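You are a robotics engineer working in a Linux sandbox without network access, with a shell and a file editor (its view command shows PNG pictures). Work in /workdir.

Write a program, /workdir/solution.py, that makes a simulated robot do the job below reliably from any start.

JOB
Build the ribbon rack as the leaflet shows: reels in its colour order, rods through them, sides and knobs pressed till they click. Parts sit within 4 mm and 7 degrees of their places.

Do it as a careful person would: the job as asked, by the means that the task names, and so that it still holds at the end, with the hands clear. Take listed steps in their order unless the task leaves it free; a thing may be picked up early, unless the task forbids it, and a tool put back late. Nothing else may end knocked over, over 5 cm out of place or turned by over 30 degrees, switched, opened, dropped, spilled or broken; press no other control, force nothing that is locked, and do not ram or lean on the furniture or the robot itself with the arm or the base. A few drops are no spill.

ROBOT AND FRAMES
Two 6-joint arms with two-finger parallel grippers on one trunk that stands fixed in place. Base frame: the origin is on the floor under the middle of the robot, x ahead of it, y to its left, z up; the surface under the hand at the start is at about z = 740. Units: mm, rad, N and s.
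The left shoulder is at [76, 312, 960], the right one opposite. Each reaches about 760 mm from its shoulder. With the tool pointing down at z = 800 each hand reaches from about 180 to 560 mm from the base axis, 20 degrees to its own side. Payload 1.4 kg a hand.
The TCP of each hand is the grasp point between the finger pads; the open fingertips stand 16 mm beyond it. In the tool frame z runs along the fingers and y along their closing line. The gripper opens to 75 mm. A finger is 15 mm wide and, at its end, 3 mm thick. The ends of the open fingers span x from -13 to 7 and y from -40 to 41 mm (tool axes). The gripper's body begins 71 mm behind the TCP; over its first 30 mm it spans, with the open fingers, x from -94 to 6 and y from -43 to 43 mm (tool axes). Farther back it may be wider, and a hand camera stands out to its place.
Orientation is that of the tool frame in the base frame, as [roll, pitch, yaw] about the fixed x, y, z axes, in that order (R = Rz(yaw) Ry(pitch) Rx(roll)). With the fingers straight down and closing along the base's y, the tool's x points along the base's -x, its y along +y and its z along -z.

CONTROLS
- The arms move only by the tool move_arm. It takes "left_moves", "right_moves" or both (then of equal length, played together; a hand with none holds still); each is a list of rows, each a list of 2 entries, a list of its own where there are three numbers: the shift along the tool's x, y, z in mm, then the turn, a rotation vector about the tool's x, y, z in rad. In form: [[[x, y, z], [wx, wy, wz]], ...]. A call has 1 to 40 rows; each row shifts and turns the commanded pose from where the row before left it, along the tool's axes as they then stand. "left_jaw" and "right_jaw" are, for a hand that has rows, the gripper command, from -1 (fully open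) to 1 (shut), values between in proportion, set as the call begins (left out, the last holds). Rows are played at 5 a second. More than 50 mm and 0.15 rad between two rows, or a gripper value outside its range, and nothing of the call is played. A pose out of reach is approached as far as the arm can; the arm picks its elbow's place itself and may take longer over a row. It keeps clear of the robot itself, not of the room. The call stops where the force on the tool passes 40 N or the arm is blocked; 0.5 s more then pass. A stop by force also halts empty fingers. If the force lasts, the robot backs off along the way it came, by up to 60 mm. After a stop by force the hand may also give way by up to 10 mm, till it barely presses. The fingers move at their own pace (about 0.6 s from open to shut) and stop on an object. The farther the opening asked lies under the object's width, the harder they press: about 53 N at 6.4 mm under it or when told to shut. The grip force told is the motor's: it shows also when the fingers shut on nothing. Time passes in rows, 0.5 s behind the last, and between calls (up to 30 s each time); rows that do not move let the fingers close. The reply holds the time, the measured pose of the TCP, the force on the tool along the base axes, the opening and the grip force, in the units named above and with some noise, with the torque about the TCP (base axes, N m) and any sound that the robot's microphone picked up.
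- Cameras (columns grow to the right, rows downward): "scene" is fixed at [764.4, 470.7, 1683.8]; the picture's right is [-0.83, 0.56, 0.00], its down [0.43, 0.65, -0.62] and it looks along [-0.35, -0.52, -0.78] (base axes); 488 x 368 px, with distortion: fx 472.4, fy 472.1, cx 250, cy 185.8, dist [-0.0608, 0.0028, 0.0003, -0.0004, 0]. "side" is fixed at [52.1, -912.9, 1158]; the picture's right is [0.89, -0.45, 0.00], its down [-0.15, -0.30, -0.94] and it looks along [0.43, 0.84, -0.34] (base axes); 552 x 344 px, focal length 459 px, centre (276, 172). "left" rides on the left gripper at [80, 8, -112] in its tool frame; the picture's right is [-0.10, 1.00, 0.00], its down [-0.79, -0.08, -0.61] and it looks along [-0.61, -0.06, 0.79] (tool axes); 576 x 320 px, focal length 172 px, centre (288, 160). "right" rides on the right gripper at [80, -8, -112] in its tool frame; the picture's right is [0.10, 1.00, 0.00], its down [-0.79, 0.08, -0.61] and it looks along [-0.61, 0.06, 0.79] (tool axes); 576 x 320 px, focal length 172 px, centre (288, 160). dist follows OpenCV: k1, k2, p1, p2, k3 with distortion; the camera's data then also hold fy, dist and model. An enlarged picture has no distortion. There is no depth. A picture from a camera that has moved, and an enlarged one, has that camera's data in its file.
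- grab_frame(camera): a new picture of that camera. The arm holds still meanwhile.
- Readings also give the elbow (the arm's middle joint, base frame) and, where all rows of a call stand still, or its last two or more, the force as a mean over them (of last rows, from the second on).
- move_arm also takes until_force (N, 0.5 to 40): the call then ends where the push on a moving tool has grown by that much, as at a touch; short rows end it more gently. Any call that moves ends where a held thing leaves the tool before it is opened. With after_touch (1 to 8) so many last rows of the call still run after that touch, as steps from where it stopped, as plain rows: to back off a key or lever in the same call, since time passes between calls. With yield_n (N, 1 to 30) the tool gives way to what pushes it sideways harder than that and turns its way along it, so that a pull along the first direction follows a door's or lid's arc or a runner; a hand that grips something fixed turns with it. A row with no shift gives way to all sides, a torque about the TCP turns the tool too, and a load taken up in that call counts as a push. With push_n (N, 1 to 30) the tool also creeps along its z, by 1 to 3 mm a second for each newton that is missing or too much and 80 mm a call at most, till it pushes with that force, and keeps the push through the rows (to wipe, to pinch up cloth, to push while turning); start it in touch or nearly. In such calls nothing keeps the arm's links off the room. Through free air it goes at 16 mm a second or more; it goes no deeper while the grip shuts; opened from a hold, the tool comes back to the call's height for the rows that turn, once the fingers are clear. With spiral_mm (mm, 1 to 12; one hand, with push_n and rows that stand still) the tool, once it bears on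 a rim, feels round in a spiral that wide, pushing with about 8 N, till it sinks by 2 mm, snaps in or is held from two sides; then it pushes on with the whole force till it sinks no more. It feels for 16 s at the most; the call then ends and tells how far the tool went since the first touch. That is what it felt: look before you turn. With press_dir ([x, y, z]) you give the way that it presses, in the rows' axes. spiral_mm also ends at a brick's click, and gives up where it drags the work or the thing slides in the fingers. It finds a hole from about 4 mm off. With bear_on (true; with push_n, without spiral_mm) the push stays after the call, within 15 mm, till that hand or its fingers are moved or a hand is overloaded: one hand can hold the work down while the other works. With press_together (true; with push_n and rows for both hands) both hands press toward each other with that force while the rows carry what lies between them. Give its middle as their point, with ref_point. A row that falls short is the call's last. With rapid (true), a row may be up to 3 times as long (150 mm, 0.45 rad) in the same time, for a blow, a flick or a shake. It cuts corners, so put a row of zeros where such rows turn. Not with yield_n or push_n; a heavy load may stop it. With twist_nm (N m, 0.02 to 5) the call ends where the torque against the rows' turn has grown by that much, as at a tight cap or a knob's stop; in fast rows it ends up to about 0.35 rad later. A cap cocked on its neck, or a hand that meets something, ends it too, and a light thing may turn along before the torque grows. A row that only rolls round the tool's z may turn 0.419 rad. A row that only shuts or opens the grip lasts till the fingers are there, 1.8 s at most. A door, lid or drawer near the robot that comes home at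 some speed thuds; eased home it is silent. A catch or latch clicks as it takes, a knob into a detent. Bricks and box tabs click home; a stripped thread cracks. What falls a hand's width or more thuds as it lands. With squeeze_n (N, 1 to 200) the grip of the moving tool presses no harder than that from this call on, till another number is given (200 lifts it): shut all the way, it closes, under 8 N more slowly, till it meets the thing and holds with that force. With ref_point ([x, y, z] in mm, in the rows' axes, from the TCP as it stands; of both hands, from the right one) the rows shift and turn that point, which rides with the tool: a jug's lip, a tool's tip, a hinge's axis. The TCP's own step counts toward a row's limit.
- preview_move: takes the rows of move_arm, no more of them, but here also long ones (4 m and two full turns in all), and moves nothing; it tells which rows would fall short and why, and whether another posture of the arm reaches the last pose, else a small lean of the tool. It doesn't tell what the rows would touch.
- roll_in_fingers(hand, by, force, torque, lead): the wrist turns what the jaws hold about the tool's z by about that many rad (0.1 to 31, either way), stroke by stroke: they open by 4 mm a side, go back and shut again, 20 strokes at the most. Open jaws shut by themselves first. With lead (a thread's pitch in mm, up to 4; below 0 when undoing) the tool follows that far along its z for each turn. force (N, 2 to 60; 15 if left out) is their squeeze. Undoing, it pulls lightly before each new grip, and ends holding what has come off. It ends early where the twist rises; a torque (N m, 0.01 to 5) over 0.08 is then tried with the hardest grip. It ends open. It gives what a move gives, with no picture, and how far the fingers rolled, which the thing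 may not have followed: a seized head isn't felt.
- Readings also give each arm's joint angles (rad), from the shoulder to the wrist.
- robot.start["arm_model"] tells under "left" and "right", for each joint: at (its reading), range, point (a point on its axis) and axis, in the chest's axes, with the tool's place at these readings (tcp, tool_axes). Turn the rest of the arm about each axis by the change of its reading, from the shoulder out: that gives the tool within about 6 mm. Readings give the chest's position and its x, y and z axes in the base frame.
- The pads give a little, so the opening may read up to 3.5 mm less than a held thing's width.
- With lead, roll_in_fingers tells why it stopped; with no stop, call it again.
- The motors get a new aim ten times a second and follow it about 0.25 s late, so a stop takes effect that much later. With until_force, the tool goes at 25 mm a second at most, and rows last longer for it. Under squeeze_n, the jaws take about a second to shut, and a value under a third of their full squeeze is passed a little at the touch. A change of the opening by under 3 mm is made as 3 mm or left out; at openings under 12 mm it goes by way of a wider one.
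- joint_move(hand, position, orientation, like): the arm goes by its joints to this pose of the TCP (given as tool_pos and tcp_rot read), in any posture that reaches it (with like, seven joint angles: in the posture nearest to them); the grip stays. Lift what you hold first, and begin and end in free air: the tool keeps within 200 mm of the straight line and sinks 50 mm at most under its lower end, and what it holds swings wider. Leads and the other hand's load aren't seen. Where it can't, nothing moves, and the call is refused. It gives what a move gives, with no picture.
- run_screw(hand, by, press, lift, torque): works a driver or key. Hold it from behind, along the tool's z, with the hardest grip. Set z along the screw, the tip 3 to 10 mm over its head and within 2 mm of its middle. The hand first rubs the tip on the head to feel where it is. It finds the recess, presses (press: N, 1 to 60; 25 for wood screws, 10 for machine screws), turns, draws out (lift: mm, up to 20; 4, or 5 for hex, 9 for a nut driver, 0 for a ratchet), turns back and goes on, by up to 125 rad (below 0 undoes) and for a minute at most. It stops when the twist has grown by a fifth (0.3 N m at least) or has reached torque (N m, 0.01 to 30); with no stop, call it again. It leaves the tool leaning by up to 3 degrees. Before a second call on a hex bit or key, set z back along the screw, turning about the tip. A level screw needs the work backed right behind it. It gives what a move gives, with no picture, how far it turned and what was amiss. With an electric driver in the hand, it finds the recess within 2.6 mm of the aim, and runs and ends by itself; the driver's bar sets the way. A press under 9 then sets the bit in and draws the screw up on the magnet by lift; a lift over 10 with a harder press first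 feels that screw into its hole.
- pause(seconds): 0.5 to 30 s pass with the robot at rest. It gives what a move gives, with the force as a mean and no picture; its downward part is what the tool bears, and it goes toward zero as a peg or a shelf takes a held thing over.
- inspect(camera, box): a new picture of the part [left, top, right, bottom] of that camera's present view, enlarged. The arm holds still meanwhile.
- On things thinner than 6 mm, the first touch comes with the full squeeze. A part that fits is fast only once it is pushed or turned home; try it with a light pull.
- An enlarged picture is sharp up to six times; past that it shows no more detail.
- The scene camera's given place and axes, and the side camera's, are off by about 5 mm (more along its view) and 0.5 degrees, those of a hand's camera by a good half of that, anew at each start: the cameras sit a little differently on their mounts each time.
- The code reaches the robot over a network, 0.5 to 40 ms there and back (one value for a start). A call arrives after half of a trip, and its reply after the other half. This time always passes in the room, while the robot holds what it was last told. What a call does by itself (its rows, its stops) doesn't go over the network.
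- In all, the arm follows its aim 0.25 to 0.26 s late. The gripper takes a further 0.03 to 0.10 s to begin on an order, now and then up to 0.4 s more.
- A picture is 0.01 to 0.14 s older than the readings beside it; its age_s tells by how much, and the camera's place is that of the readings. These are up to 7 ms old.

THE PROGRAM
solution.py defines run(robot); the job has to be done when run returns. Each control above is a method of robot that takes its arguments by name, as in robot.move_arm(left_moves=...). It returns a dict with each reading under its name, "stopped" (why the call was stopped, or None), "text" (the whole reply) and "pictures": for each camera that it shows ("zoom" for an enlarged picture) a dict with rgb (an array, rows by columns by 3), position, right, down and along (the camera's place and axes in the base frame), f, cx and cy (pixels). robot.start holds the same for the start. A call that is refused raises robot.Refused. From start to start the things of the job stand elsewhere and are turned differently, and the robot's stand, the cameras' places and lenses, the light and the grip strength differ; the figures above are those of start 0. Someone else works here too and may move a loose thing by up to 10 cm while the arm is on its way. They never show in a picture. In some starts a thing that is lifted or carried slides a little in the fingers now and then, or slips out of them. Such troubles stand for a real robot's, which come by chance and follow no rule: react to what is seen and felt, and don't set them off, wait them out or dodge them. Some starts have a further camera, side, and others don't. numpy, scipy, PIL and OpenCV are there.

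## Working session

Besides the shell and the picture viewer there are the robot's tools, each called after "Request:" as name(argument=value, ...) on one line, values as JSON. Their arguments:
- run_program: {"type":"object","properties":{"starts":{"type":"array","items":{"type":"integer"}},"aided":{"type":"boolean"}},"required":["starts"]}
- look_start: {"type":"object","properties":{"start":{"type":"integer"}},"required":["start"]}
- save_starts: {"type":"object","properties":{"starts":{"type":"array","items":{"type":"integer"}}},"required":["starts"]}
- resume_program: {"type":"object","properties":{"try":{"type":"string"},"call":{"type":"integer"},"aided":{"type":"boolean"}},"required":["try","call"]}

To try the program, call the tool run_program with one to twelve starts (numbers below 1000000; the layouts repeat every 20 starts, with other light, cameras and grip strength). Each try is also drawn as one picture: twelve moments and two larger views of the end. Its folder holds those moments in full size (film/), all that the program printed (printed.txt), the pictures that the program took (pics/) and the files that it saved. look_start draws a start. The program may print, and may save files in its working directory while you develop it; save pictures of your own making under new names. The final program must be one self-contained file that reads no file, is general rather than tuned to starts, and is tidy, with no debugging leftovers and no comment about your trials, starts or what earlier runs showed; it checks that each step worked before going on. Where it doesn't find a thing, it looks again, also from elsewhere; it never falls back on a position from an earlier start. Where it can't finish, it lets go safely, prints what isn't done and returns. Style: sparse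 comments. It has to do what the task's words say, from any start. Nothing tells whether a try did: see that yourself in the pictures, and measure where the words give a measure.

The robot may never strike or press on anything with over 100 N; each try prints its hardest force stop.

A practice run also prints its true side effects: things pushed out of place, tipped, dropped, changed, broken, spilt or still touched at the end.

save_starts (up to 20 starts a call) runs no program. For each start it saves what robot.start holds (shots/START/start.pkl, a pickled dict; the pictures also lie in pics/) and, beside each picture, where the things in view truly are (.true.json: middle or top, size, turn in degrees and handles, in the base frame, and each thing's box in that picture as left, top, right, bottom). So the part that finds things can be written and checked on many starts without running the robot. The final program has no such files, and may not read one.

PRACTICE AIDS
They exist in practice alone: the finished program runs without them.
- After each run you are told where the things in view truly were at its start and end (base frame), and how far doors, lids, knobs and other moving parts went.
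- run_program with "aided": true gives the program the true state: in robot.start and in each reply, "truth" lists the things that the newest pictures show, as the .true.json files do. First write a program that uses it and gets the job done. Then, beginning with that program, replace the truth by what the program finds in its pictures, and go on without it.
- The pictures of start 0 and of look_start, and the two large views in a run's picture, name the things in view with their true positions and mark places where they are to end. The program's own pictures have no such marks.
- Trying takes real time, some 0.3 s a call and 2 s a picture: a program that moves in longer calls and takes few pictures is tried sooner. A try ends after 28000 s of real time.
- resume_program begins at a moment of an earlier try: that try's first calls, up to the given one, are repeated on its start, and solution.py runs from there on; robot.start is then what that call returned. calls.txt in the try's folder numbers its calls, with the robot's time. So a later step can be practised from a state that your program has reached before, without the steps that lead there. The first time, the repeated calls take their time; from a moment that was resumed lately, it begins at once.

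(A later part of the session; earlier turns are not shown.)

```bash
cd /workdir; cat src/j_rack.py src/k_job.py
```

```text
STIR = np.array([(0, 0), (0, 1), (1, 0), (-1, 0), (0, -1), (1, 1.5), (-1, 1.5), (1.5, -1.5), (-1.5, -1.5), (0, 2.5), (0, -2.5)])
BACKING = np.array([turn(EY, (0, -12, 12, -24, 24)) @ hold for _, hold in grasps(0, [(0, 13, -2)], [-90], EX, (-60, -52, -45), (0, 0, 14))])


def reel_pose(place, lean, y, z):
    """A reel that leans by so many degrees, the foot of its low flange `y` from the pocket's wall and `z` over the floor."""
    return place @ pose((0, y - 11.7, z - 27)) @ turn(EX, lean) @ pose((0, 10.7, 27))


def side_pose(place, tip, lean, x, y, z):
    """A side that is tipped and leans inward, the low corner of its tenon that far from the slot's inner corner."""
    out = np.sign(place[1, 3])
    return place @ pose((x - 40.6, out * (y - 6.3), z)) @ turn(EY, -tip) @ turn(EX, out * lean) @ pose((40, out * 5.85, 12.3))


def rail_pose(place, roll, x, y, z):
    """The rail rolled about its underside, which is that far from the pegs' tops."""
    return place @ pose((x, y, z + 4.6)) @ turn(EY, -roll) @ pose(5.75 * EZ)


def way_in(part, place):
    """Poses on the base that one grip must serve for, from the place outwards."""
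    if part.kind == "reel":
        return [place, reel_pose(place, 14, 2, 8), reel_pose(place, 14, -9, 54)]
    if part.kind == "side":
        return [place, side_pose(place, 7, 2, 4, 3, 3), side_pose(place, 0, 0, 0, 4, 50)]
    if part.kind == "rail":
        return [place, rail_pose(place, 20, -2.5, 0, 3), rail_pose(place, 0, 0, 0, 35)]
    way = ((0, 80, 0), (0, 165, 0), (0, 175, 20)) if part.kind == "rod" else ((0, -25, 0), (0, -45, 20))
    return [place, *place @ pose(way)]


class Builder(Handler):
    """Putting each kind of part into the rack. Places are poses on the base."""

    def fetch(self, part, place):
        """Take the part in a grip that serves for its way in, by way of a rest if need be.

        Returns the arm, and a function from the part's pose on the base to the tool's pose.
        """
        arms = self.arms[1:] if part.kind == "knob" else self.arms
        for _ in range(4):
            if all(arm.load is not part for arm in self.arms):
                self.carry = plan_carry(self, part, self.base.T @ way_in(part, place), arms)
                self.pick(part, self.carry)
            arm, rest = self.carry.arm, self.carry.rest
            goal = rest is None and self.aim(arm, self.base.T @ way_in(part, place), 8)
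            if goal:
                if part.kind != "reel":
                    self.look(self.other(arm))
                return arm, lambda T: goal(self.base.T @ T)
            self.put_down(arm, rest)
        raise Snag(f"the {part.name} cannot be taken the right way")

    def check_rack(self, seen):
        if seen[self.base] < 0.25:
            self.suspects.add(self.base)
            raise Snag("the rack is not where it was")

    def sits(self, part, place):
        T = inv(place) @ inv(self.base.T) @ part.T
        square = abs(T[1, 1]) if KINDS[part.kind].round else np.abs(np.diag(T)).min()
        return norm(T[:3, 3]) < 3 and square > np.cos(np.radians(5))

    def count_in(self, part, place):
        part.T = self.base.T @ place
        self.built.append(part)

    def let_sit(self, arm, place):
        """Let go of a part that only rests in its place, and see that it does."""
        part = arm.load
        part.T = self.holding(arm, arm.tool, self.base.T @ place) @ arm.grip
        self.release(arm)
        self.look_at(arm, part, least=0.42)
        if not self.sits(part, place):
            raise Snag(f"the {part.name} does not sit in its place")
        self.count_in(part, place)

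    def let_stay(self, arm, place, back):
        part, arm.load = arm.load, None
        self.count_in(part, place)
        self.release(arm, back)

    def set_reel(self, arm, goal, place):
        """Dip one flange into the pocket, slide it up to the wall and stand the reel up."""
        part, up = arm.load, place[:3, :3] @ unit((0, -0.25, 1))

        def at(*how):
            return goal(reel_pose(place, *how))

        self.hover(arm, at(14, 1, 15), up, 30)
        self.check_rack(self.look_held(arm, part.at, 1, least=0.5))
        for _ in range(3):
            self.glide(arm, at(14, 2, 16), pace=8)
            self.look_held(arm, part.at - 10 * EZ)
            middle = arm.grip[:3, 3]
            self.settle(arm, at(14, 2, 15), 10 * up, 1.8, middle, 4)
            if self.steer(arm, at(14, 4.5, 3.5), middle, (3, 2.5, 2)) and self.steer(arm, at(14, -1.5, 3), middle, (4, 2.7, 4)):
                self.glide(arm, at(14, -1, -0.5), at(7, -1.2, -0.5), pace=3, free=False)
                self.steer(arm, at(0, 0, 0), middle, (3, 3, 3))
                self.look_held(arm, part.at - 10 * EZ)
                if part.at[2] + 14 * abs(part.T[2, 1]) < AXLE + 5:
                    return self.let_sit(arm, place)
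            self.glide(arm, nudged(arm.tool, 12 * EZ), pace=5, free=False)
        raise Snag(f"the {part.name} does not go in")

    def set_side(self, arm, goal, place):
        """Slide one corner of the tenon along the pockets' wall into the slot and up to its end, level it and press."""
        part = arm.load

        def at(*how):
            return goal(side_pose(place, *how))

        def depths(**how):
            self.check_rack(self.look_held(arm, apply(self.base.T @ place, 35 * EZ), 1, True, **how))
            return DECK - np.array(sorted(self.in_rack(part, [(-40, 0, -12.3), (40, 0, -12.3)]).tolist()))[:, 2]

        def slide(*stops):
            self.glide(arm, *(at(*how) for how in stops), pace=2.5, free=False)
            return depths()

        def find_slot(lean, push):
            self.glide(arm, at(7, lean, 4, 4, 15), pace=8)
            depths()
            if self.steer(arm, at(7, lean, 4, 4, 3), arm.grip[:3, 3], (3, 3, 2)):
                slide((7, lean, 4, -push, 3))
                ways = ((-push, 1), (-push / 2, -6)), ((4, -7),), ((-push, -8),)
                return any(slide(*((7, lean, 4, y, z) for y, z in way))[0] > 2 for way in ways)

        self.hover(arm, at(0, 0, 0, 6, 0))
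        depths(least=0.55)
        if not any(find_slot(*how) for how in ((0.7, 4), (2.2, 5), (-0.7, 6))):
            raise Snag(f"the {part.name} does not find its slot")
        for push in (4, 6, 8):
            if slide((7, 0.5, 3, 0.4, -6), (7, 0.5, -push, 0.4, -6), (0, 0, -push, 0.4, -7), (0, 0, 0.6, 0.4, -12.3)).min() > 3:
                break
        else:
            raise Snag(f"the {part.name} does not go into its slot")
        for _ in range(3):
            if self.press({arm: (-EZ, apply(self.base.T @ place, 50 * EZ))}):
                return self.let_stay(arm, place, 55 * EZ)
            depths()
            self.glide(arm, at(0, 0, 0.6, 0.4, -12.3), pace=3, free=False)
        raise Snag(f"the {part.name} does not click")

    def set_rod(self, arm, goal, place):
        """Feed the rod in by steps too short to shove the rack, and stir it where it catches."""
        part, tip, hole = arm.load, (0, -148, 0), place[:3, 3]

        def at(y, aside=(0, 0)):
            return goal(place @ pose((aside[0], y, aside[1])))

        def ends(y):
            turns = (0.015, 0.05, 0.015) if y > 50 else 0.004
            self.look_held(arm, apply(self.base.T, hole), 4 if y > 135 else 2, True, turns, 0.4 * (y > 150))
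            return self.in_rack(part, [(0, 0, 0), tip]) - hole

        def feed(y, goal_y, patience):
            beyond, stalls = np.zeros(2), 0
            while y > goal_y and stalls < (patience if y > 14 else 2):
                step = 9 if stalls or y > 139 or 21 < y < 34 else min(22, y - 29) if y > 34 else 24
                aside = beyond + STIR[stalls]
                stir = [at(y + 1, aside)] if stalls else []
                self.glide(arm, *stir, at(max(y - step, -3), aside), pace=4, free=False)
                head, point = ends(y - step)
                beyond = np.clip(beyond + 0.5 * (STIR[stalls] - (point if head[1] > 141 else head)[::2]), -5, 5)
                stalls, y = stalls + 1 if y - head[1] < min(step, y) / 3 else 0, head[1]
                if norm((head + (point - head) * min(y / 148, 1))[::2]) > 4.5:
                    return None
            return y

        self.hover(arm, at(175), least=20)
        self.check_rack(self.look_held(arm, apply(self.base.T, hole), 1, True, least=0.5))
        for _ in range(5):
            self.glide(arm, at(160), pace=6)
            ends(160)
            self.settle(arm, at(153), 8 * EY, 0.8, apply(arm.grip, tip), 4)
            y = feed(ends(153)[0, 1], 139, 3)
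            if y and y < 139:
                break
        else:
            raise Snag(f"the {part.name} does not find its hole")
        y = feed(y, 8, len(STIR))
        if y is None or y > 14:
            raise Snag(f"the {part.name} sticks")
        self.let_stay(arm, place, (0, 40, 25))

    def back_up(self, arm, head, tries):
        """Push the rod's head home to that place and take hold of it, with the fingers clear of the side."""
        arm.width, obstacles = KINDS["rod"].widths[0], self.obstacles(arm)
        holds = np.roll(BACKING, -((tries - 1) // 2), 0).reshape(-1, 4, 4)
        for hold, posture, room in zip(holds, *arm.inverse(self.base.T @ head @ holds)):
            if room > 0 and self.room_at(arm, posture, obstacles, arm.width + SPARE, 4) >= 4:
                break
        else:
            raise Snag("the rod's head cannot be held")

        def at(back):
            return self.base.T @ head @ pose(back * EY) @ hold

        self.jaws(arm, 3)
        self.hover(arm, at(24), unit((0, 1, 1)), 20)
        self.look(arm)
        self.glide(arm, at(24), pace=8)
        self.look(arm, at=apply(self.base.T, head[:3, 3]), zoom=2)
        self.glide(arm, at(7.5), pace=3, free=False)
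        self.jaws(arm, arm.width + SPARE)
        self.look(arm, at=apply(self.base.T, head[:3, 3]), zoom=2)
        self.glide(arm, at(0), pace=3, free=False)
        self.grasp(arm, "rod")

    def set_knob(self, arm, goal, place):
        """Push the knob onto the rod's end while the other hand holds the rod's head."""
        part, backer, head = arm.load, self.other(arm), pose((place[0, 3], HEAD_Y, AXLE))

        def at(y):
            return goal(place @ pose(-y * EY))

        def see(zoom=3, least=0):
            return self.look_held(arm, part.at, zoom, turns=0.015, least=least)

        self.hover(arm, at(45), least=20)
        self.check_rack(see(1, 0.35))
        self.glide(arm, at(28), pace=8)
        see()
        self.back_up(backer, head, self.tries[part])
        for _ in range(4):
            see()
            self.settle(arm, at(20), -10 * EY, 0.7, arm.grip[:3, 3])
            see()
            self.steer(arm, at(11), arm.grip[:3, 3], (1.8, 4, 1.8))
            see()
            if norm((self.in_rack(part) - place[:3, 3])[::2]) < 2.6:
                break
            self.glide(arm, at(24), pace=4, free=False)
        else:
            raise Snag(f"the {part.name} does not find its rod")
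        self.glide(arm, at(0), pace=3, free=False)
        way = self.base.T[:3, 1]
        if not self.press({arm: (way, part.at), backer: (-way, apply(self.base.T, head[:3, 3]))}):
            raise Snag(f"the {part.name} does not click")
        self.let_stay(arm, place, (0, -40, 25))
        self.release(backer, (0, 40, 25))

    def set_rail(self, arm, goal, place):
        """Lower the rail rolled, draw it across till its holes catch the pegs, and roll it level."""
        part = arm.load

        def at(*how):
            return goal(rail_pose(place, *how))

        def see(**how):
            return self.look_held(arm, apply(self.base.T, place[:3, 3]), 1, True, **how)

        self.hover(arm, at(0, 0, 0, 0), least=30)
        self.check_rack(see(least=0.55))
        self.glide(arm, at(20, -2.5, 0, 8), pace=8)
        see()
        self.settle(arm, at(20, -2.5, 0, 8), 10 * EZ, 0.8, arm.grip[:3, 3])
        self.glide(arm, at(20, -2.5, 0, -2), pace=3, free=False)
        see()
        self.glide(arm, at(20, 3, 0, -4), at(0, 1, 0, -6), pace=2.5, free=False)
        see()
        self.glide(arm, at(0, 0, 0, -11), pace=3, free=False)
        see()
        if self.in_rack(part, np.outer((-SIDE_Y, SIDE_Y), EY))[:, 2].max() > place[2, 3] + 5:
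            raise Snag(f"the {part.name} does not go onto its pegs")
        self.let_sit(arm, place)
def leaflet():
    """The parts in the leaflet's order, with their places on the base."""
    back, front = ("teal", "blue", "purple", "pink"), ("red", "orange", "yellow", "green")
    steps = [(f"{c} reel", pose((ROW, (k - 1.5) * PITCH, AXLE)) @ turn(EZ, 180)) for k, c in enumerate(back[::-1])]
    steps += [(f"{c} reel", pose((-ROW, (1.5 - k) * PITCH, AXLE))) for k, c in enumerate(front)]
    steps += [("left side", pose((0, SIDE_Y, DECK))), ("right side", pose((0, -SIDE_Y, DECK))),
              ("left rod", pose((ROW, HEAD_Y, AXLE))), ("right rod", pose((-ROW, HEAD_Y, AXLE))),
              ("right knob", pose((-ROW, KNOB_Y, AXLE))), ("left knob", pose((ROW, KNOB_Y, AXLE))), ("rail", pose((0, 0, RAIL_Z)))]
    return dict(steps)


class Job(Builder):
    def __init__(self, robot):
        super().__init__(robot)
        self.places = {self.parts[name]: place for name, place in leaflet().items()}
        self.carry, self.snagged = None, False

    def give_up(self, arm):
        self.lost.append(arm.load)
        arm.load = None
        self.jaws(arm, arm.width + 10)

    def recover(self):
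        """Bring both hands clear after a snag."""
        self.call("pause", seconds=1)
        for arm in self.arms:
            self.relax(arm)
            if arm.load and self.clicks:
                self.count_in(arm.load, self.places[arm.load])
                arm.load = None
            elif arm.load and arm.opening < arm.width - 4:
                self.give_up(arm)
        for arm in sorted(self.arms, key=lambda a: bool(a.load)):
            if self.room_at(arm, arm.posture, self.fixtures(arm.load), limit=12) < 12:
                try:
                    self.draw_out(arm) if arm.load else self.release(arm)
                except Snag:
                    if arm.load and self.on_axle(arm.load):
                        self.give_up(arm)
                    self.play({arm: arm.aims([self.raised(arm, arm.posture, arm.tool[2, 3] + 40)])})

    def bring_near(self):
        """Move the rail to where it can be taken, if the rack will be in the way of that."""
        rail, coming = self.parts["rail"], []
        for part, place in self.places.items():
            if part is not rail:
                coming.append(copy.copy(part))
                coming[-1].T = self.base.T @ place
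        if all(arm.load is not rail for arm in self.arms):
            self.carry = plan_carry(self, rail, self.base.T @ way_in(rail, self.places[rail]), self.arms, coming)
            if self.carry.rest is None:
                return
            self.pick(rail, self.carry)
        self.put_down(self.carry.arm, self.carry.rest, coming)

    def install(self, part):
        place, self.clicks = self.places[part], 0
        self.tries[part] += 1
        for arm in self.arms:
            if arm.load and self.tries[part] % 2:
                self.put_down(arm)
        self.survey()
        if part.kind in ("reel", "rail") and self.sits(part, place) and all(arm.load is not part for arm in self.arms):
            return self.count_in(part, place)
        getattr(self, "set_" + part.kind)(*self.fetch(part, place), place)

    def persist(self, step, done=lambda: False, tries=9):
        for n in range(tries):
            try:
                if self.snagged:
                    self.recover()
                    self.snagged = False
                return done() or step()
            except Snag:
                self.snagged = True
                if n == tries - 1:
                    raise

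    def prepare(self):
        self.persist(self.stand_by)
        for arm in self.arms:
            self.persist(lambda: self.wake(arm), tries=3)
        self.persist(lambda: self.survey() or self.bring_near())

    def build(self):
        for part in self.places:
            self.persist(lambda: self.install(part), lambda: part in self.built)

    def stand_by(self):
        for arm in self.arms:
            self.relax(arm)
        for arm in self.arms:
            self.park(arm)

    def wind_up(self):
        """Put down what is held and take the hands clear."""
        for arm in self.arms:
            if arm.load:
                self.put_down(arm)
        for arm in self.arms:
            self.park(arm)


def run(robot):
    try:
        job = Job(robot)
    except Snag as snag:
        print(f"Nothing is done: {snag}.")
        return
    try:
        job.prepare()
        job.build()
    except Snag as snag:
        print(f"Gave up: {snag}.")
    try:
        job.persist(job.wind_up, tries=3)
    except Snag as snag:
        print(f"The hands may not be clear: {snag}.")
    left = [part.name for part in job.places if part not in job.built]
    print("Not in the rack: " + ", ".join(left) + "." if left else "The rack is built.")
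```

```bash
cd /workdir; cat src/i_a_find.py src/i_b_handle.py
```

```text
class Finder(Cell):
    """Noticing what is not where it should be, and finding it."""

    def in_rack(self, part, point=(0, 0, 0)):
        return apply(inv(self.base.T) @ part.T, point)

    def on_axle(self, part):
        x, y, z = self.in_rack(part)
        along = abs(part.T[:3, 1] @ self.base.T[:3, 1]) > 0.9
        return part.kind in ("rod", "knob") and along and max(abs(abs(x) - ROW), abs(z - AXLE), abs(y - 60) - 163) < 10

    def way_out(self, part):
        """The poses through which a part comes free: along its axle if it sits on one, else upwards."""
        if self.on_axle(part):
            out = self.base.T[:3, 1] * (max(230 - self.in_rack(part)[1], 5) if part.kind == "rod" else -25)
            return nudged(part.T, [0 * out, out / 2, out, out + 25 * EZ])
        return lifted(part.T)

    def overlook(self, arm, y, height, yaw=0):
        shoulder, spot = arm.chain.point[0], np.array([0, y, height])
        bearing = np.degrees(np.arctan2(*(spot - shoulder)[1::-1]))
        tools = pose(spot) @ turn(EZ, bearing) @ turn(EY, np.array([-15, -30, -45])) @ turn(EZ, yaw) @ DOWN
        postures, room = arm.inverse(tools)
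        self.travel(arm, postures[(room > 0).argmax()])

    def wake(self, arm):
        """Show the arm the kit from well above, so that it learns its own errors."""
        y = arm.chain.point[0, 1]
        self.overlook(arm, np.clip(y, -330, 330), 200)
        self.seat_camera(arm)
        self.look(arm)
        self.overlook(arm, y / 2, 150, 50 * np.sign(y))
        self.look(arm)
        self.park(arm)

    def overview(self):
        views = {"scene": self.picture("scene", self.scene), **{arm.name: self.view_from(arm) for arm in self.arms}}
        return {camera: view for camera, view in views.items() if view}

    def close_ups(self, views, at, reach):
        shots = []
        for camera, view in views.items():
            uv, z = view.project(at)
            if z > 40 and view.inside(uv):
                shots.append(self.picture(camera, view.eye, at, np.clip(view.size[1] * z / view.f / (2.6 * reach + 50), 1, 6)))
        return shots

    def guesses(self, views, part):
        """Places to look at closely, each with a function from the close-ups to likely poses of the part."""
        T, others = part.T, [b for b in self.scenery() if b is not part] + [self.trunk]
        yield part.centre, lambda shots: [T]
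        if part is self.base:
            steps = np.arange(-120, 121, 3)
            moves = (pose(lattice(steps, steps, [0]))[:, None] @ turns_about(part.at, np.outer(np.arange(-0.5, 0.51, 0.05), EZ))).reshape(-1, 4, 4)
            scores = sum(scan(Edges(v, self.scenery(), [part, *self.built]), moves, most=150) for v in views.values())
            for i in peaks(scores, moves[:, :3, 3], 12, 3):
                yield apply(moves[i] @ T, part.middle), lambda shots: [moves[i] @ T]
        else:
            for spot in likely_spots(views.values(), others, part, 6):
                yield spot, lambda shots: likely_poses(shots, others, part, spot, 5)

    def find(self, part):
        """Look for the part from one pair of places after another; tell whether it was found."""
        riders, start, best = self.built if part is self.base else [], part.T, (0, part.T)
        information = spread((8, 8, 0.02), (0.0003, 0.0003, 0.1)) if part is self.base else spread(4, 0.1)
        for y in (None, 300, 110):
            for arm, side in zip(self.arms, (1, -1)):
                self.park(arm) if y is None else self.overlook(arm, side * y, 210)
            views = self.overview()
            for i, (spot, poses) in enumerate(self.guesses(views, part)):
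                shots = self.close_ups(views, spot, part.reach * (1.4 if i else 1))
                score = refit(shots, self.scenery(), part, poses(shots), information, riders) if shots else 0
                best = max(best, (score, part.T), key=lambda b: b[0])
                move([part, *riders], start @ inv(part.T))
                if score > 0.58:
                    break
            if best[0] > 0.42:
                move([part, *riders], best[1] @ inv(part.T))
                self.moved.add(part)
                return True
        return False

    def missing(self):
        """The loose parts that the scene camera shows much less well in their places than it did."""
        view = self.picture("scene", self.scene)
        sets, _ = fit([view], self.scenery(), list(self.parts.values()), {self.scene: spread(0.5, 0.001)}, NARROW)
        held = [arm.load for arm in self.arms] + self.built + self.lost
        robot = [b for arm in self.arms for b in arm.hand() + arm.limb()] + self.keep_out[::2]
        shares = {part: agreement(sets, [part], 0.6) for part in self.things if part not in held
                  and min(b.distance(np.linspace(part.centre, self.scene.T[:3, 3], 80), 25) for b in robot) >= 25}
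        return {part: share for part, share in shares.items() if share < min(0.35, self.shares.get(part, 1) - 0.15)}

    def survey(self):
        """Find anew whatever has been dropped or moved."""
        if not (self.lost or self.suspects or self.missing()):
            return
        for arm in self.arms:
            self.park(arm)
        missing = self.missing()
        for part in self.things:
            if part in self.lost or part in self.suspects or part in missing:
                before = part.T
                if not self.find(part):
                    raise Snag(f"the {part.name} is not to be found")
                self.lost = [p for p in self.lost if p is not part]
                self.suspects.discard(part)
                self.shares[part] = missing.get(part, 1) if norm(part.at - before[:3, 3]) < 3 else 1

    def find_in_hand(self, arm):
        """Find the load anew, where it has slid or turned between the pads; tell whether it has."""
        part, views = arm.load, {a.name: view for a in self.arms if (view := self.view_from(a))}
        if arm.name not in views:
            return False
        tool, steps, found = views[arm.name].eye.T @ inv(arm.mount), np.arange(-18, 19, 1.5), []
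        bodies = [*self.parts.values(), *self.other(arm).hand(), *arm.hand(tool)]
        shots = self.close_ups(views, apply(tool @ arm.grip, part.middle), part.reach)

        def pivot(degrees):
            return tool @ pose(8 * EZ) @ turn(EY, degrees) @ pose(-8 * EZ) @ inv(tool)

        shifts = (pose(lattice(steps, [0], steps) @ tool[:3, :3].T)[:, None] @ pivot(np.arange(-8, 9, 2))).reshape(-1, 4, 4)
        for angle in range(-90, 91, 18):
            part.T = pivot(angle) @ tool @ arm.grip
            scores = sum(scan(Edges(view, bodies, [part]), shifts, 2.5, 120) for view in shots)
            found.append((scores.max() - abs(angle) / 1000, shifts[scores.argmax()] @ part.T))
        information = in_axes(tool, spread((3, 0.5, 3), (0.03, 0.1, 0.03)))
        present = refit(shots, bodies, part, [tool @ arm.grip], in_axes(tool, spread(0.5, 0.01)))
        starts = [tool @ arm.grip] + [T for _, T in sorted(found, key=lambda f: -f[0])[:3]]
        slid = refit(shots, bodies, part, starts, information) > max(0.45, present + 0.12)
        if slid:
            arm.grip = inv(tool) @ part.T
        part.T = arm.tool @ arm.grip
        return slid
STORED, LOOSE = spread((4, 4, 0.2), (0.01, 0.005, 0.1)), spread((4, 4, 1), (0.04, 0.04, 0.1))


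def unspun(part, before, after):
    """The pose `after`, less any spin since `before` that a round part cannot show."""
    return pose(after[:3, 3], swing(before[:3, 1], after[:3, 1]) @ before[:3, :3]) if KINDS[part.kind].round else after


def centred(part, grip):
    """The part's pose in the hand with the pads bearing on it from both sides."""
    core = apply(inv(grip), 8 * EZ) * KINDS[part.kind].core
    return nudged(grip, -apply(grip, core)[1] * EY)


def upward(tool):
    """The way up that keeps the open fingers clear of what lies between them."""
    return unit(EZ - tool[2, 1] * tool[:3, 1])


class Handler(Finder):
    """Taking, holding and letting go of parts."""

    def hover(self, arm, tool, way=EZ, least=40):
        """Travel to the first roomy pose on the way back from `tool`."""
        obstacles, options = self.obstacles(arm), []
        for back in range(least, 125, 12):
            posture, room = arm.inverse(nudged(tool, back * way))
            if room > -0.1:
                options.append((self.room_at(arm, posture, obstacles, limit=12), -back, posture))
                if options[-1][0] >= 12:
                    break
        if not options:
            raise Snag(f"the {arm.name} hand cannot get there")
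        self.travel(arm, max(options, key=lambda o: o[:2])[2])

    def look_at(self, arm, part, zoom=1, least=0.2):
        before = part.T
        if self.look(arm, {part: LOOSE if part in self.moved else STORED}, part.centre, zoom)[part] < least:
            part.T = before
            self.suspects.add(part)
            raise Snag(f"the {part.name} is not where it was")
        part.T = unspun(part, before, part.T)

    def pick(self, part, carry):
        arm, grip, up = carry.arm, inv(carry.tool) @ part.T, upward(carry.tool)

        def above(height):
            return nudged(part.T @ inv(grip), height * up)

        self.park(self.other(arm))
        arm.width = carry.width
        self.jaws(arm, arm.width + SPARE)
        self.hover(arm, carry.tool)
        self.look_at(arm, part, least=0.2 if part in self.moved else 0.33)
        near = next((h for h in range(18, 60, 4) if clearance(arm.hand(above(h), 0)[:2], [part], 3) >= 3), 60)
        self.glide(arm, above(near))
        self.look_at(arm, part, 2)
        self.settle(arm, above(near), 10 * up, 2.5)
        self.glide(arm, above(1), pace=8)
        self.settle(arm, above(0), 10 * up, KINDS[part.kind].care, tries=3)
        self.grasp(arm, part.kind)
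        arm.load, arm.grip = part, inv(arm.tool) @ part.T
        self.moved.add(part)
        self.look_held(arm, part.centre, turns=0.05)
        self.draw_out(arm)

    def grasp(self, arm, kind):
        self.jaws(arm, 0, KINDS[kind].squeeze, 6)
        if arm.opening > arm.width + 4:
            self.jaws(arm, arm.width + SPARE)
            self.run_up(arm, nudged(arm.tool, 2 * EZ), 10 * upward(arm.tool))
            self.jaws(arm, 0, KINDS[kind].squeeze, 6)
        if abs(arm.opening - arm.width) > 4:
            raise Snag(f"the grip on the {kind} missed")

    def draw_out(self, arm):
        self.glide(arm, *self.way_out(arm.load)[1:] @ inv(arm.grip), free=False)

    def look_held(self, arm, at, zoom=2, both=False, turns=(0.015, 0.05, 0.015), least=0.4):
        """Look at the load as well, and search the hand for it where the pictures agree by less than `least`."""
        part, before = arm.load, arm.grip
        if arm.opening < arm.width - 4:
            raise Snag(f"the {part.name} has slipped out")
        for again in (False, True):
            arm.grip = centred(part, arm.grip)
            part.T = arm.tool @ arm.grip
            seen = self.look(arm, {part: in_axes(arm.tool, spread((1.5, 0.5, 1.5), turns))}, at, zoom, both)
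            if again or seen[part] > least or not self.find_in_hand(arm):
                break
        arm.grip = unspun(part, before, arm.grip)
        part.T = arm.tool @ arm.grip
        if (np.linalg.norm(gap(before, arm.grip).reshape(2, 3), axis=1) > (9, 0.17)).any():
            raise Snag(f"the {part.name} has shifted in the hand")
        return seen

    def holding(self, arm, tool, T):
        """The pose nearest to `tool` in which the hand has its load at T."""
        kind, now = KINDS[arm.load.kind], (tool @ arm.grip)[:3, :3]
        if kind.round:
            way = np.sign(now[:, 1] @ T[:3, 1]) if arm.load.kind == "reel" else 1
            return pose(T[:3, 3], swing(now[:, 1], way * T[:3, 1]) @ now) @ inv(arm.grip)
        return max(T @ kind.turns, key=lambda S: np.trace(S[:3, :3].T @ now)) @ inv(arm.grip)

    def aim(self, arm, stops, spare):
        """If the present grip serves for these poses of the load: a function from such a pose to the tool's."""
        tool = Holds(arm, arm.load, stops, self.fixtures(arm.load), spare).best(0)[1]
        return None if tool is None else lambda T: self.holding(arm, tool, T)

    def release(self, arm, back=None):
        arm.load = None
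        self.jaws(arm, arm.width + 10)
        self.glide(arm, nudged(arm.tool, 55 * upward(arm.tool) if back is None else back))

    def put_down(self, arm, rest=None, coming=()):
        """Set the load down at that rest, or at the first that the grip serves for."""
        part = arm.load
        self.park(self.other(arm))
        for T in itertools.chain([] if rest is None else [rest], rests(self, part, coming)):
            goal = self.aim(arm, let_down(part, T), 10)
            if goal:
                break
        else:
            return self.shed(arm)
        self.hover(arm, goal(T), least=30)
        self.look_held(arm, part.centre, 1, least=0.55)
        self.glide(arm, goal(nudged(T, 11 * EZ)), pace=8)
        self.look_held(arm, part.centre, 1)
        self.settle(arm, goal(nudged(T, 11 * EZ)), 10 * EZ, 1.5, arm.grip[:3, 3], 3)
        self.glide(arm, goal(nudged(T, -2 * EZ)), pace=4, free=False)
        self.look_held(arm, part.centre, 1)
        part.T = pose(np.r_[part.at[:2], T[2, 3]], (goal(T) @ arm.grip)[:3, :3])
        self.release(arm)
        self.look_at(arm, part)

    def shed(self, arm):
        """Lay the load on a free patch of the mat, however it hangs in the hand."""
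        part, mat = arm.load, self.parts["mat"]
        obstacles = [b for b in self.obstacles(arm) if b is not mat] + [Body("blocks", mat.solids[2:], mat.T)]
        points = np.vstack([apply(b.T, b.skin) for b in arm.hand(pose())] + [apply(arm.grip, part.skin)])
        yaw, pitch = lattice(range(0, 360, 45), range(-60, 61, 20)).T
        tools = turn(EZ, yaw) @ turn(EY, pitch) @ DOWN
        middles = (tools @ arm.grip @ np.r_[part.middle, 1])[:, :3] * (1, 1, 0)
        tools = nudged(tools, -middles - np.outer((tools[:, 2, :3] @ points.T).min(1), EZ))
        tools = tools[np.argsort((tools @ arm.grip @ np.r_[part.middle, 1])[:, 2] + np.abs(pitch) / 10)]
        spots = lattice(range(-80, 151, 33), range(-360, 361, 40), [0])
        for choice, spot in itertools.product(np.split(tools, (8, 24)), spots[handiest(self, spots)]):
            options = nudged(choice, spot)
            for tool, posture, room in zip(options, *arm.inverse(nudged(options, 2 * EZ))):
                if room > 0 and stands_free(self, part, tool @ arm.grip) and self.room_at(arm, posture, obstacles, arm.width + 10, 12) >= 12:
                    self.hover(arm, tool)
                    self.glide(arm, nudged(tool, -2 * EZ), pace=4, free=False)
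                    self.lost.append(part)
                    self.release(arm)
                    return self.survey()
        raise Snag(f"there is no place for the {part.name}")
```

```bash
cd /workdir; cat src/g_cell.py src/h_plan.py
```

```text
MAT_HEIGHT, WIDEST = 750, 75
DOWN = turn(EY, 180)
STEADY = spread((1, 1, 0.02), (0.0003, 0.0003, 0.012))


def ease(n):
    return (1 - np.cos(np.pi * np.arange(1, n + 1) / n)) / 2


class Cell:
    """The robot and what it knows of the kit, all in the kit's frame."""

    def __init__(self, robot):
        self.robot, self.parts, self.clicks, self.tries = robot, kit_bodies(), 0, Counter()
        self.built, self.lost, self.moved, self.suspects, self.shares = [], [], set(), set(), {}
        self.base, self.things = self.parts["base"], list(self.parts.values())[1:]
        self.kit, eye = self.find_kit()
        self.scene = Eye(eye)
        self.arms = [Arm(name, robot.start, self.kit) for name in ("left", "right")]
        easel = [(x, y, z) for x, z in ((200, -10), (340, 250), (480, 250), (480, -10)) for y in (-350, 350)]
        self.trunk = Body("trunk", [box((-150, 180), (-450, 450), (790, 885), PLASTIC, edges=False)], inv(self.kit))
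        self.keep_out = [self.trunk, Body("leaflet", [hull(easel, WHITE, edges=False)], pose()),
                         Body("column", [box((-150, 60), (-60, 60), (885, 1500), PLASTIC, edges=False)], inv(self.kit))]

    def find_kit(self):
        picture = self.robot.start["pictures"]["scene"]
        for _ in range(3):
            kit, eye, score = find_kit(picture, list(self.parts.values()), MAT_HEIGHT)
            if score > 0.45:
                return kit, eye
            picture = self.robot.grab_frame(camera="scene")["pictures"]["scene"]
        raise Snag("the kit is not in sight")

    def other(self, arm):
        return self.arms[arm is self.arms[0]]

    def call(self, control, **settings):
        try:
            reply = getattr(self.robot, control)(**settings)
        except self.robot.Refused as refusal:
            raise Snag(f"{control} was refused: {refusal}")
        self.clicks += any(word in line for line in reply["text"].splitlines() if "heard" in line for word in ("snap", "click"))
        for arm in self.arms:
            arm.read(reply)
            if arm.load:
                arm.load.T = arm.tool @ arm.grip
        return reply

    # Seeing

    def picture(self, camera, eye, at=None, zoom=1):
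        if zoom == 1:
            return View(self.robot.grab_frame(camera=camera)["pictures"][camera], eye)
        whole = View(self.robot.start["pictures"][camera], eye)
        half = np.rint(whole.size / zoom / 2)
        middle = np.rint(np.clip(whole.project(at)[0], half, whole.size - half))
        box = [int(v) for v in np.r_[middle - half, middle + half]]
        return View(self.robot.inspect(camera=camera, box=box)["pictures"]["zoom"], eye)

    def scenery(self):
        return list(self.parts.values()) + [b for arm in self.arms for b in arm.hand() + arm.limb()[:2]]

    def view_from(self, arm, at=None, zoom=1):
        """A picture from the hand with the camera's true place, if that can be found from the things that it shows."""
        eye = Eye(arm.tool @ arm.mount)
        view, bodies = self.picture(arm.name, eye, at, zoom), self.scenery()
        riding = arm.hand() + ([arm.load] if arm.load else [])
        anchors = [b for b in self.parts.values() if all(b is not a.load for a in self.arms)]
        doubt = np.sqrt(np.diag(arm.doubt()))
        for wide, least in ((2 * doubt[3:].max() + doubt[:3].max() / 150, 0.4), (0.15, 0.33)):
            if wide * view.f > 6:
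                locate(view, bodies, anchors, min(wide, 0.16), riding)
            sets, _ = fit([view], bodies, anchors, {eye: spread(5, 0.03)}, WIDE, dict.fromkeys(riding, eye))
            if agreement(sets) > least:
                return view
        if arm.load:
            arm.load.T = arm.tool @ arm.grip

    def look(self, arm, loose=(), at=None, zoom=1, both=False):
        """Learn from the hand's camera, or from both, where the hands and the `loose` bodies (body -> information) are.

        Returns how well the pictures bear out each of these bodies.
        """
        loose, views, other = dict(loose), {arm: self.view_from(arm, at, zoom) or self.view_from(arm)}, self.other(arm)
        if not views[arm]:
            raise Snag(f"the {arm.name} hand does not know its way")
        if both and (view := self.view_from(other, at, np.clip(norm(apply(other.tool, other.mount[:3, 3]) - at) / 100, 1, 6))):
            views[other] = view
        riding = {b: self.base for b in self.built}
        for a, view in views.items():
            riding.update(dict.fromkeys(a.fingers + [a.palm] + ([a.load] if a.load else []), view.eye))
        wanted = [self.parts["mat"], self.base, *(b for b in self.built if b.kind == "side"), *loose]
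        bodies = list(self.parts.values()) + [b for a in self.arms for b in a.fingers + [a.palm] + a.links[:2]]
        free = {**{v.eye: spread(3, 0.02) for v in views.values()}, self.base: STEADY, **loose}
        sets, C = fit(list(views.values()), bodies, wanted, free, WIDE, riding)
        for a, view in views.items():
            if a.load:
                a.grip = a.mount @ inv(view.eye.T) @ a.load.T
            a.learn(view.eye.T, C[view.eye])
            if a.load:
                a.load.T = a.tool @ a.grip
        return {body: agreement(sets, [body], 0.6) for body in [self.base, *loose]}

    def seat_camera(self, arm):
        """Find how the camera truly sits on the hand, from the fingers that it sees."""
        information = spread(4, 0.003)
        backdrop = Body("backdrop", [box((-5e3, 5e3), (-5e3, 5e3), (300, 400), (190, 190, 190), edges=False)], pose())
        for opening in (30, WIDEST):
            self.jaws(arm, opening)
            eye = Eye(arm.mount)
            view = self.picture(arm.name, eye, (0, 0, -10), 2)
            sets, C = fit([view], arm.hand(pose()) + [backdrop], arm.fingers, {eye: information}, ((20, (12, 8)),) + WIDE)
            if agreement(sets) > 0.3:
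                arm.mount, information = eye.T, np.linalg.inv(C[eye] + np.diag([0.3] * 3 + [0.002] * 3) ** 2)

    # Moving

    def play(self, aims, free=True, **settings):
        """Play joint commands (arm -> rows of angles), in as many rows and calls as the robot needs."""
        strides = [(np.linalg.norm(arm.rows(a), axis=2) / (46, 0.14)).max(1) for arm, a in aims.items()]
        cuts = np.max(strides, 0).astype(int) + 1
        aims = {arm: np.vstack([np.linspace(p, q, n + 1)[1:] for p, q, n in zip(np.vstack([arm.aim, a]), a, cuts)])
                for arm, a in aims.items()}
        for i in range(0, cuts.sum(), 40):
            reply = self.call("move_arm", **{arm.name + "_moves": arm.rows(a[i:i + 40]).tolist() for arm, a in aims.items()}, **settings)
            for arm, a in aims.items():
                arm.aim = a[i:i + 40][-1]
            if reply["stopped"] or "out of reach" in reply["text"]:
                short = max(np.abs(arm.aim - arm.q).max() for arm in aims)
                for arm in aims:
                    self.relax(arm)
                if reply["stopped"] or short > 0.1:
                    raise Snag("a move was cut short: " + str(reply["stopped"] or "out of reach"))
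        for arm in aims:
            arm.note_drag() if free else arm.note_touch()
        return reply

    def relax(self, arm):
        """Tell the arm to be where it is, which also makes its command known again."""
        T = self.kit @ arm.chain.forward(arm.q)[0]
        arm.aim = arm.q.copy()
        self.call("joint_move", hand=arm.name, position=T[:3, 3].tolist(),
                  orientation=Rotation.from_matrix(T[:3, :3]).as_euler("xyz").tolist(),
                  like=np.insert(arm.q, 2, 0).tolist())

    def jaws(self, arm, opening, squeeze=200, rows=3):
        self.play({arm: np.array([arm.aim] * rows)}, False, squeeze_n=squeeze,
                  **{arm.name + "_jaw": float(np.clip(1 - 2 * opening / WIDEST, -1, 1))})

    def line(self, arm, stops, pace):
        """Postures that lead the tool straight from stop to stop, at `pace` mm a row."""
        poses = []
        for a, b in zip([arm.tool, *stops], stops):
            d = gap(a, b)
            poses.append(nudged(a, ease(int(max(norm(d[:3]), 120 * norm(d[3:])) * 1.4 / pace) + 2)[:, None] * d))
        path, room = arm.inverse(np.concatenate(poses), arm.posture)
        if room.min() < -0.3:
            raise Snag(f"the {arm.name} hand cannot get there")
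        return path

    def glide(self, arm, *stops, pace=12, free=True):
        self.play({arm: arm.aims(self.line(arm, stops, pace))}, free)

    def steer(self, arm, goal, point, slack):
        """Glide to the goal, and aim beyond it along the axes in which a point of the tool ends more than `slack` off."""
        beyond = np.zeros(3)
        for _ in range(4):
            self.glide(arm, nudged(goal, beyond), pace=3, free=False)
            miss = apply(goal, point) - apply(arm.tool, point)
            if (np.abs(miss) < slack).all():
                return True
            beyond = np.clip(beyond + 0.7 * miss * (np.abs(miss) > slack), -7, 7)
        return False

    def run_up(self, arm, goal, back):
        """Back off and come in again: joints with friction make no small steps, but they end a run well."""
        (end, start), room = arm.inverse(np.array([goal, nudged(goal, back)]), arm.posture)
        if room.min() < -0.3:
            raise Snag(f"the {arm.name} hand cannot get there")
        lead, miss = start - end, end - arm.posture
        idle = np.abs(lead) < 0.008
        right = idle & (np.abs(miss) < (0.0008, 0.001, 0.001, 0.002, 0.002, 0.004))
        way = np.where(arm.heading == 0, np.sign(miss), arm.heading)
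        share = np.array([1, 1, 0.8, 0.6, 0.4, 0.2, 0])[:, None]
        path = end + np.where(idle, -0.012 * way * np.maximum(share - 0.3, 0) / 0.7, lead * share)
        self.play({arm: arm.aims(np.where(right, arm.posture, path))})

    def settle(self, arm, goal, back, tolerance, point=(0, 0, 0), tries=6):
        """Bring a point of the tool to its place within the tolerance, which is tighter across `back` than along it."""
        for _ in range(tries):
            miss = apply(goal, point) - apply(arm.tool, point)
            along = miss @ unit(back)
            if max(norm(miss - along * unit(back)), abs(along) / 2.5, 50 * norm(gap(arm.tool, goal)[3:])) < tolerance:
                return True
            self.run_up(arm, goal, back)
        return False

    def press(self, pushes):
        """Push ever harder (arm -> direction and point) till there is a click; after a stop, once more and brisker."""
        for forces in ((8, 14, 19, 23, 27, 30), (8, 27)):
            steps = {arm: arm.braces(*push, forces) for arm, push in pushes.items()}
            with contextlib.suppress(Snag):
                for i in range(len(forces)):
                    if not self.clicks:
                        self.play({arm: np.linspace(arm.aim, steps[arm][i], 4)[1:] for arm in pushes}, False)
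                for _ in range(2):
                    self.play({arm: np.linspace(arm.aim, arm.q, 3)[1:] for arm in pushes}, False)
                break
        return self.clicks > 0

    def fixtures(self, but):
        return [b for b in self.parts.values() if b is not but and b not in self.lost] + self.keep_out

    def obstacles(self, arm):
        return self.fixtures(arm.load) + self.other(arm).hand() + self.other(arm).limb()

    def room_at(self, arm, posture, obstacles, opening=None, limit=20):
        """The gap between the arm with its load and all else."""
        tool = arm.forward(posture)[0]
        moving = arm.hand(tool, opening) + arm.limb(posture)[1:]
        if arm.load:
            arm.load.T = tool @ arm.grip
            moving.append(arm.load)
        least = clearance(moving, obstacles, limit)
        if arm.load:
            arm.load.T = arm.tool @ arm.grip
        return least

    def raised(self, arm, posture, height):
        tool = arm.forward(posture)[0]
        if tool[2, 3] >= height:
            return posture
        inward = unit((arm.chain.point[0] - tool[:3, 3]) * (1, 1, 0))
        up = nudged(tool, (height - tool[2, 3]) * EZ + np.outer((0, 20, 40, 80, -20, -50), inward))
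        postures, room = arm.inverse(up, posture)
        return postures[(room > 0).argmax()]

    def travel(self, arm, end):
        """Go to a posture by the lowest way that keeps clear of everything."""
        obstacles = self.obstacles(arm)
        margin = 9 + 1.5 * np.sqrt(np.diag(arm.doubt())[:3].max())
        ends = [self.room_at(arm, p, obstacles, limit=margin) for p in (arm.posture, end)]
        best = None
        for height in (0, 100, 125, 150, 180, 220, 270):
            stops = [arm.posture, self.raised(arm, arm.posture, height), self.raised(arm, end, height), end]
            path = []
            for a, b in zip(stops, stops[1:]):
                reach = np.abs((b - a) * (500, 500, 400, 300, 300, 250)).max()
                path += list(a + ease(int(reach / 25) + 2)[:, None] * (b - a)) if reach > 1 else []
            if not path:
                return
            points = arm.forward(np.array([arm.posture] + path))[0][:, :3, 3]
            needs = np.minimum(margin, np.min([e - 1.5 + 0.1 * np.linalg.norm(points[1:] - p, axis=1)
                                               for e, p in zip(ends, points[[0, -1]])], 0))
            lack = max(need - self.room_at(arm, p, obstacles, limit=margin) for p, need in zip(path, needs))
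            if best is None or lack < best[0] - 1:
                best = lack, path
            if lack <= 0:
                break
        if best[0] > margin - 3:
            raise Snag(f"the {arm.name} arm has no clear way")
        self.play({arm: arm.aims(best[1])})

    def park(self, arm):
        """Take the arm out of the way, with its camera on the rack."""
        out = 1 if arm.name == "left" else -1
        spot = apply(inv(self.kit), (270, out * 420, 990))
        pitch, roll, yaw = lattice(range(10, 41, 10), range(0, 41, 10), range(0, 61, 15)).T
        tools = pose(spot, self.kit[:3, :3].T) @ turn(EY, -pitch) @ turn(EX, -out * roll) @ turn(EZ, -out * yaw) @ DOWN
        sight = unit((inv(tools @ arm.mount) @ np.r_[self.base.at + 60 * EZ, 1])[:, :3])
        postures, room = arm.inverse(tools)
        aside = np.maximum(np.abs(sight[:, 0]) - 0.5, 0) + np.maximum(sight[:, 1] + 0.15, 0)
        posture = postures[np.argmin(1000 * (aside + np.maximum(0.1 - room, 0)) + np.hypot(pitch, roll) + yaw / 3)]
        if np.abs(posture - arm.posture).max() > 0.3:
            self.travel(arm, posture)

def grasps(width, spots, yaws, axis, tilts, pad):
    """Widths and tool poses in a part's frame: over each spot, turned and tilted, with that spot at `pad` in the tool's axes."""
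    return [(width, pose(s) @ turn(axis, t) @ turn(EZ, yaw) @ DOWN @ pose(-np.array(pad))) for s in spots for yaw in yaws for t in tilts]


class Kind:
    """How parts of one kind are taken.

    `core` spans the point, line or plane that comes to lie midway between the pads, `turns` are the rotations under
    which such a part stays the same, and `rough` grasps only serve to move it.
    """

    def __init__(self, squeeze, care, core, turns, fine, rough):
        self.squeeze, self.care, self.core = squeeze, care, core
        self.turns, self.fine, self.round = np.array(turns), len(fine), len(turns) > 4
        self.widths, self.holds = (np.array(a) for a in zip(*fine, *rough))


SPINS, HALVES, MIDDLE = turn(EY, np.arange(0, 360, 10)), turn(EZ, [0, 180]), [(0, 0, 0)]
KINDS = dict(
    reel=Kind(20, 2, 0, [s @ h for s in SPINS for h in HALVES], grasps(54, MIDDLE, [90], EX, range(-49, 50, 7), (-2, 0, 2)),
              grasps(54, MIDDLE, [90], EX, (-80, -56, -41, 41, 56, 80), (0, 0, 12))
              + grasps(21.4, [(0, 0, 12)], [0], EX, [0], (-2, 0, 2))),
    side=Kind(200, 1.5, EX + EZ, HALVES, grasps(11.7, [(0, 0, 54)], [0], EY, range(-40, 41, 8), (-2, 0, 0)),
              grasps(8, [(0, 0, 81.2)], [90, -90], EX, (-45, -53, -60, -80), (3.5, 0, 13.2))),
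    rail=Kind(200, 1.2, EY, [h @ f for h in HALVES for f in turn(EY, [0, 180])],
              grasps(21.5, MIDDLE, [90], EX, range(-36, 37, 12), (-2, 0, 7)) + grasps(21.5, MIDDLE, [90], EX, range(-36, 37, 12), (-1, 0, 12)),
              [(w, turn(EY, roll) @ g) for roll in (-28, -14, 0, 14, 28)
               for w, g in grasps(21.5, np.outer((-45, 0, 45), EY), [90], EX, (-24, 0, 24), (0, 0, 13))]),
    rod=Kind(200, 0.8, EY, SPINS, grasps(21.8, [(0, 8.6, 0)], [-90], EX, [-45], (0, 0, 14)),
             grasps(21.8, [(0, 8, 0)], [-90, 90], EX, [-25, 0, 25], (0, 0, 12))
             + grasps(9.9, np.outer((-35, -75), EY), [-90, 90], EX, [0, 30, -30], (0, 0, 14.5))),
    knob=Kind(200, 0.8, EY, SPINS, grasps(21.8, [(0, -2.3, 1.3)], [90], EX, [45], (0, 0, 14)),
              grasps(21.8, MIDDLE, [-90, 90], EX, [-54, -36, -15, 15, 36, 54], (0, 0, 14))))
RESTING = dict(reel=pose(27 * EZ), side=pose(12.3 * EZ), rod=pose((0, 50, 10.7)) @ turn(EX, 2.3), knob=pose(10.9 * EZ), rail=pose(5.8 * EZ))
Carry = namedtuple("Carry", "cost arm width tool rest", defaults=(np.inf, None, None, None, None))
SPARE = 12


def upright(part, T):
    """The same pose of a round part, spun so that its own z points up."""
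    if not KINDS[part.kind].round:
        return T
    return T @ turn(EY, np.degrees(np.arctan2(T[2, 0], T[2, 2])))


def lifted(T):
    return nudged(T, np.outer((0, 25, 60), EZ))


def let_down(part, T):
    """The way down to a rest. A flat rail that is held askew is let go as a finger meets the mat."""
    return lifted(nudged(T, 10 * (part.kind == "rail") * EZ))


class Holds:
    """The ways in which one arm can hold a part at the first of the poses `stops` and take it through the others."""

    def __init__(self, arm, part, stops, obstacles, spare=SPARE, fine=False):
        kind, held = KINDS[part.kind], arm.load is part
        self.arm, self.obstacles, self.spare, self.way = arm, obstacles, spare, np.array(stops) @ inv(stops[0])
        self.widths, holds = ([arm.width], inv(arm.grip)[None]) if held else (kind.widths, kind.holds)
        self.leeway = 1.5 * held
        self.tools = upright(part, stops[0]) @ kind.turns @ holds[:, None]
        tilt = np.arccos(np.clip(-self.tools[..., 2, 2], -1, 1))
        level = np.abs(self.tools[..., 2, 1])
        self.cost = np.where(tilt < 1.05 + 0.15 * held, (tilt / 0.6) ** 2 + (level / 0.4) ** 2, np.inf)
        self.cost[kind.fine:] += np.inf if fine else 1
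        self.postures = np.zeros(self.cost.shape + (len(stops), 6))
        for i, offset in enumerate(self.way):
            live = np.isfinite(self.cost)
            if live.any():
                q, room = arm.inverse(offset @ self.tools[live], self.postures[live, i - 1] if i else None)
                strain = (np.maximum(1.15 - q[:, 2], 0) / 0.3) ** 2 + (np.maximum(0.2 - room, 0) / 0.15) ** 2
                self.cost[live] += np.where(room > -0.08 * held, strain / len(stops), np.inf)
                self.postures[live, i] = q
        self.checked = {}

    def room(self, hold, k):
        arm, width = self.arm, self.widths[hold]
        least = clearance(arm.hand(self.tools[hold, k], width)[:2], self.obstacles, 7.5) + 0.5
        for offset, posture in zip(self.way, self.postures[hold, k]):
            if least > 0:
                *fingers, palm = arm.hand(offset @ self.tools[hold, k], min(width + self.spare, WIDEST))
                least = clearance(fingers, self.obstacles, least)
                least = clearance([palm] + arm.limb(posture)[1:], self.obstacles, least + 7) - 7
        return least + self.leeway

    def best(self, hold):
        """Cost and tool pose of the best clear way to use this grasp."""
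        if hold not in self.checked:
            found = np.inf, None
            for k in np.argsort(self.cost[hold]):
                if self.cost[hold, k] >= found[0]:
                    break
                room = self.room(hold, k)
                if room > 1.5:
                    found = min(found, (self.cost[hold, k] + 4 / room, self.tools[hold, k]), key=lambda f: f[0])
            self.checked[hold] = found
        return self.checked[hold]


def best_carry(sources, goals):
    """Of the arms' holds at two places, the cheapest pair with one arm and one grasp."""
    bounds = [(a.cost[j].min() + b.cost[j].min(), j, a, b) for a in sources for b in goals if a.arm is b.arm for j in range(len(a.cost))]
    best = Carry()
    for bound, j, a, b in sorted(bounds, key=lambda x: x[0]):
        if bound >= best.cost:
            break
        if np.isfinite(b.best(j)[0]) and a.best(j)[0] + b.best(j)[0] < best.cost:
            best = Carry(a.best(j)[0] + b.best(j)[0], a.arm, a.widths[j], a.best(j)[1])
    return best


def handiest(cell, spots):
    """The order of these places by how easily both arms reach them."""
    return np.argsort(np.linalg.norm((apply(cell.kit, spots)[:, :2] - (400, 0)) * (1, 0.7), axis=1))


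def stands_free(cell, part, T, coming=()):
    """Whether the part would leave room for a hand at that pose."""
    mat, trial = cell.parts["mat"], copy.copy(part)
    trial.T = T
    others = [b for b in cell.parts.values() if b not in (part, mat, *cell.lost)] + list(coming)
    return ((ground(apply(T, part.skin) * (1.03, 1, 1)) == 0).all()
            and clearance([trial], others, 16) >= 16 and clearance([trial], [cell.base], 42) >= 42)


def rests(cell, part, coming=()):
    """Free places where a part may wait to be taken anew, the handiest first."""
    trial, blocks = copy.copy(part), Body("blocks", cell.parts["mat"].solids[2:], pose())
    cradles = pose([(x, y, 27) for x, y in CRADLES.values()]) if part.kind == "reel" else np.zeros((0, 4, 4))
    spots = lattice((-90, -45, 0, 35, 70, 115, 150), np.arange(-345, 346, 38.3), [0])
    yaws = np.arange(0, 360 if part.kind in ("rod", "knob") else 180, 45)
    on_mat = (pose(spots)[:, None] @ turn(EZ, yaws) @ RESTING[part.kind]).reshape(-1, 4, 4)
    for poses in (cradles, on_mat):
        for trial.T in poses[handiest(cell, (poses @ np.r_[part.middle, 1])[:, :3])]:
            if stands_free(cell, part, trial.T, coming) and (poses is cradles or clearance([trial], [blocks], 5) >= 5):
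                yield trial.T


def plan_carry(cell, part, stops, arms, coming=()):
    """The next carry: straight to the poses `stops`, or first to a rest. The bodies `coming` will be there by then."""
    now = cell.fixtures(part)
    later = now + list(coming)
    goals = [Holds(arm, part, stops, later, 8, True) for arm in arms]
    sources = [Holds(arm, part, cell.way_out(part), now) for arm in cell.arms]
    if cell.tries[part] > 2:  # favour other grasps than those that failed
        for holds in sources:
            holds.cost += RANDOM.uniform(0, 4, (len(holds.cost), 1))
    finishers = [goal.arm for goal in goals if np.isfinite(goal.cost.min())]
    options = [best_carry([Holds(arm, part, cell.way_out(part), later) for arm in arms] if coming else sources, goals)]

    def add_rests(onward):
        for T in itertools.islice(rests(cell, part, coming), 250):
            toll = 15 if part.kind == "reel" and tuple(T[:2, 3]) not in CRADLES.values() else 3  # a reel may roll on the mat
            if toll >= options[0].cost:
                break
            second = onward([Holds(arm, part, lifted(T), later) for arm in finishers]).cost
            if second + toll < options[0].cost:
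                first = best_carry(sources, [Holds(arm, part, let_down(part, T), now) for arm in cell.arms])
                if first.arm:
                    options.append(first._replace(cost=max(first.cost, second) + 0.2 * min(first.cost, second) + toll, rest=T))
            if len(options) > 7:
                break

    if options[0].cost > min(goal.cost.min() for goal in goals) + 8:
        add_rests(lambda there: best_carry(there, goals))
    if not options[-1].arm:
        add_rests(lambda there: best_carry(there, there))
    if not options[-1].arm:
        options.append(best_carry(sources, sources)._replace(rest=next(rests(cell, part, coming), part.T)))
    if not options[-1].arm:
        raise Snag(f"there is no way to take the {part.name}")
    return min(options, key=lambda o: o.cost)
```

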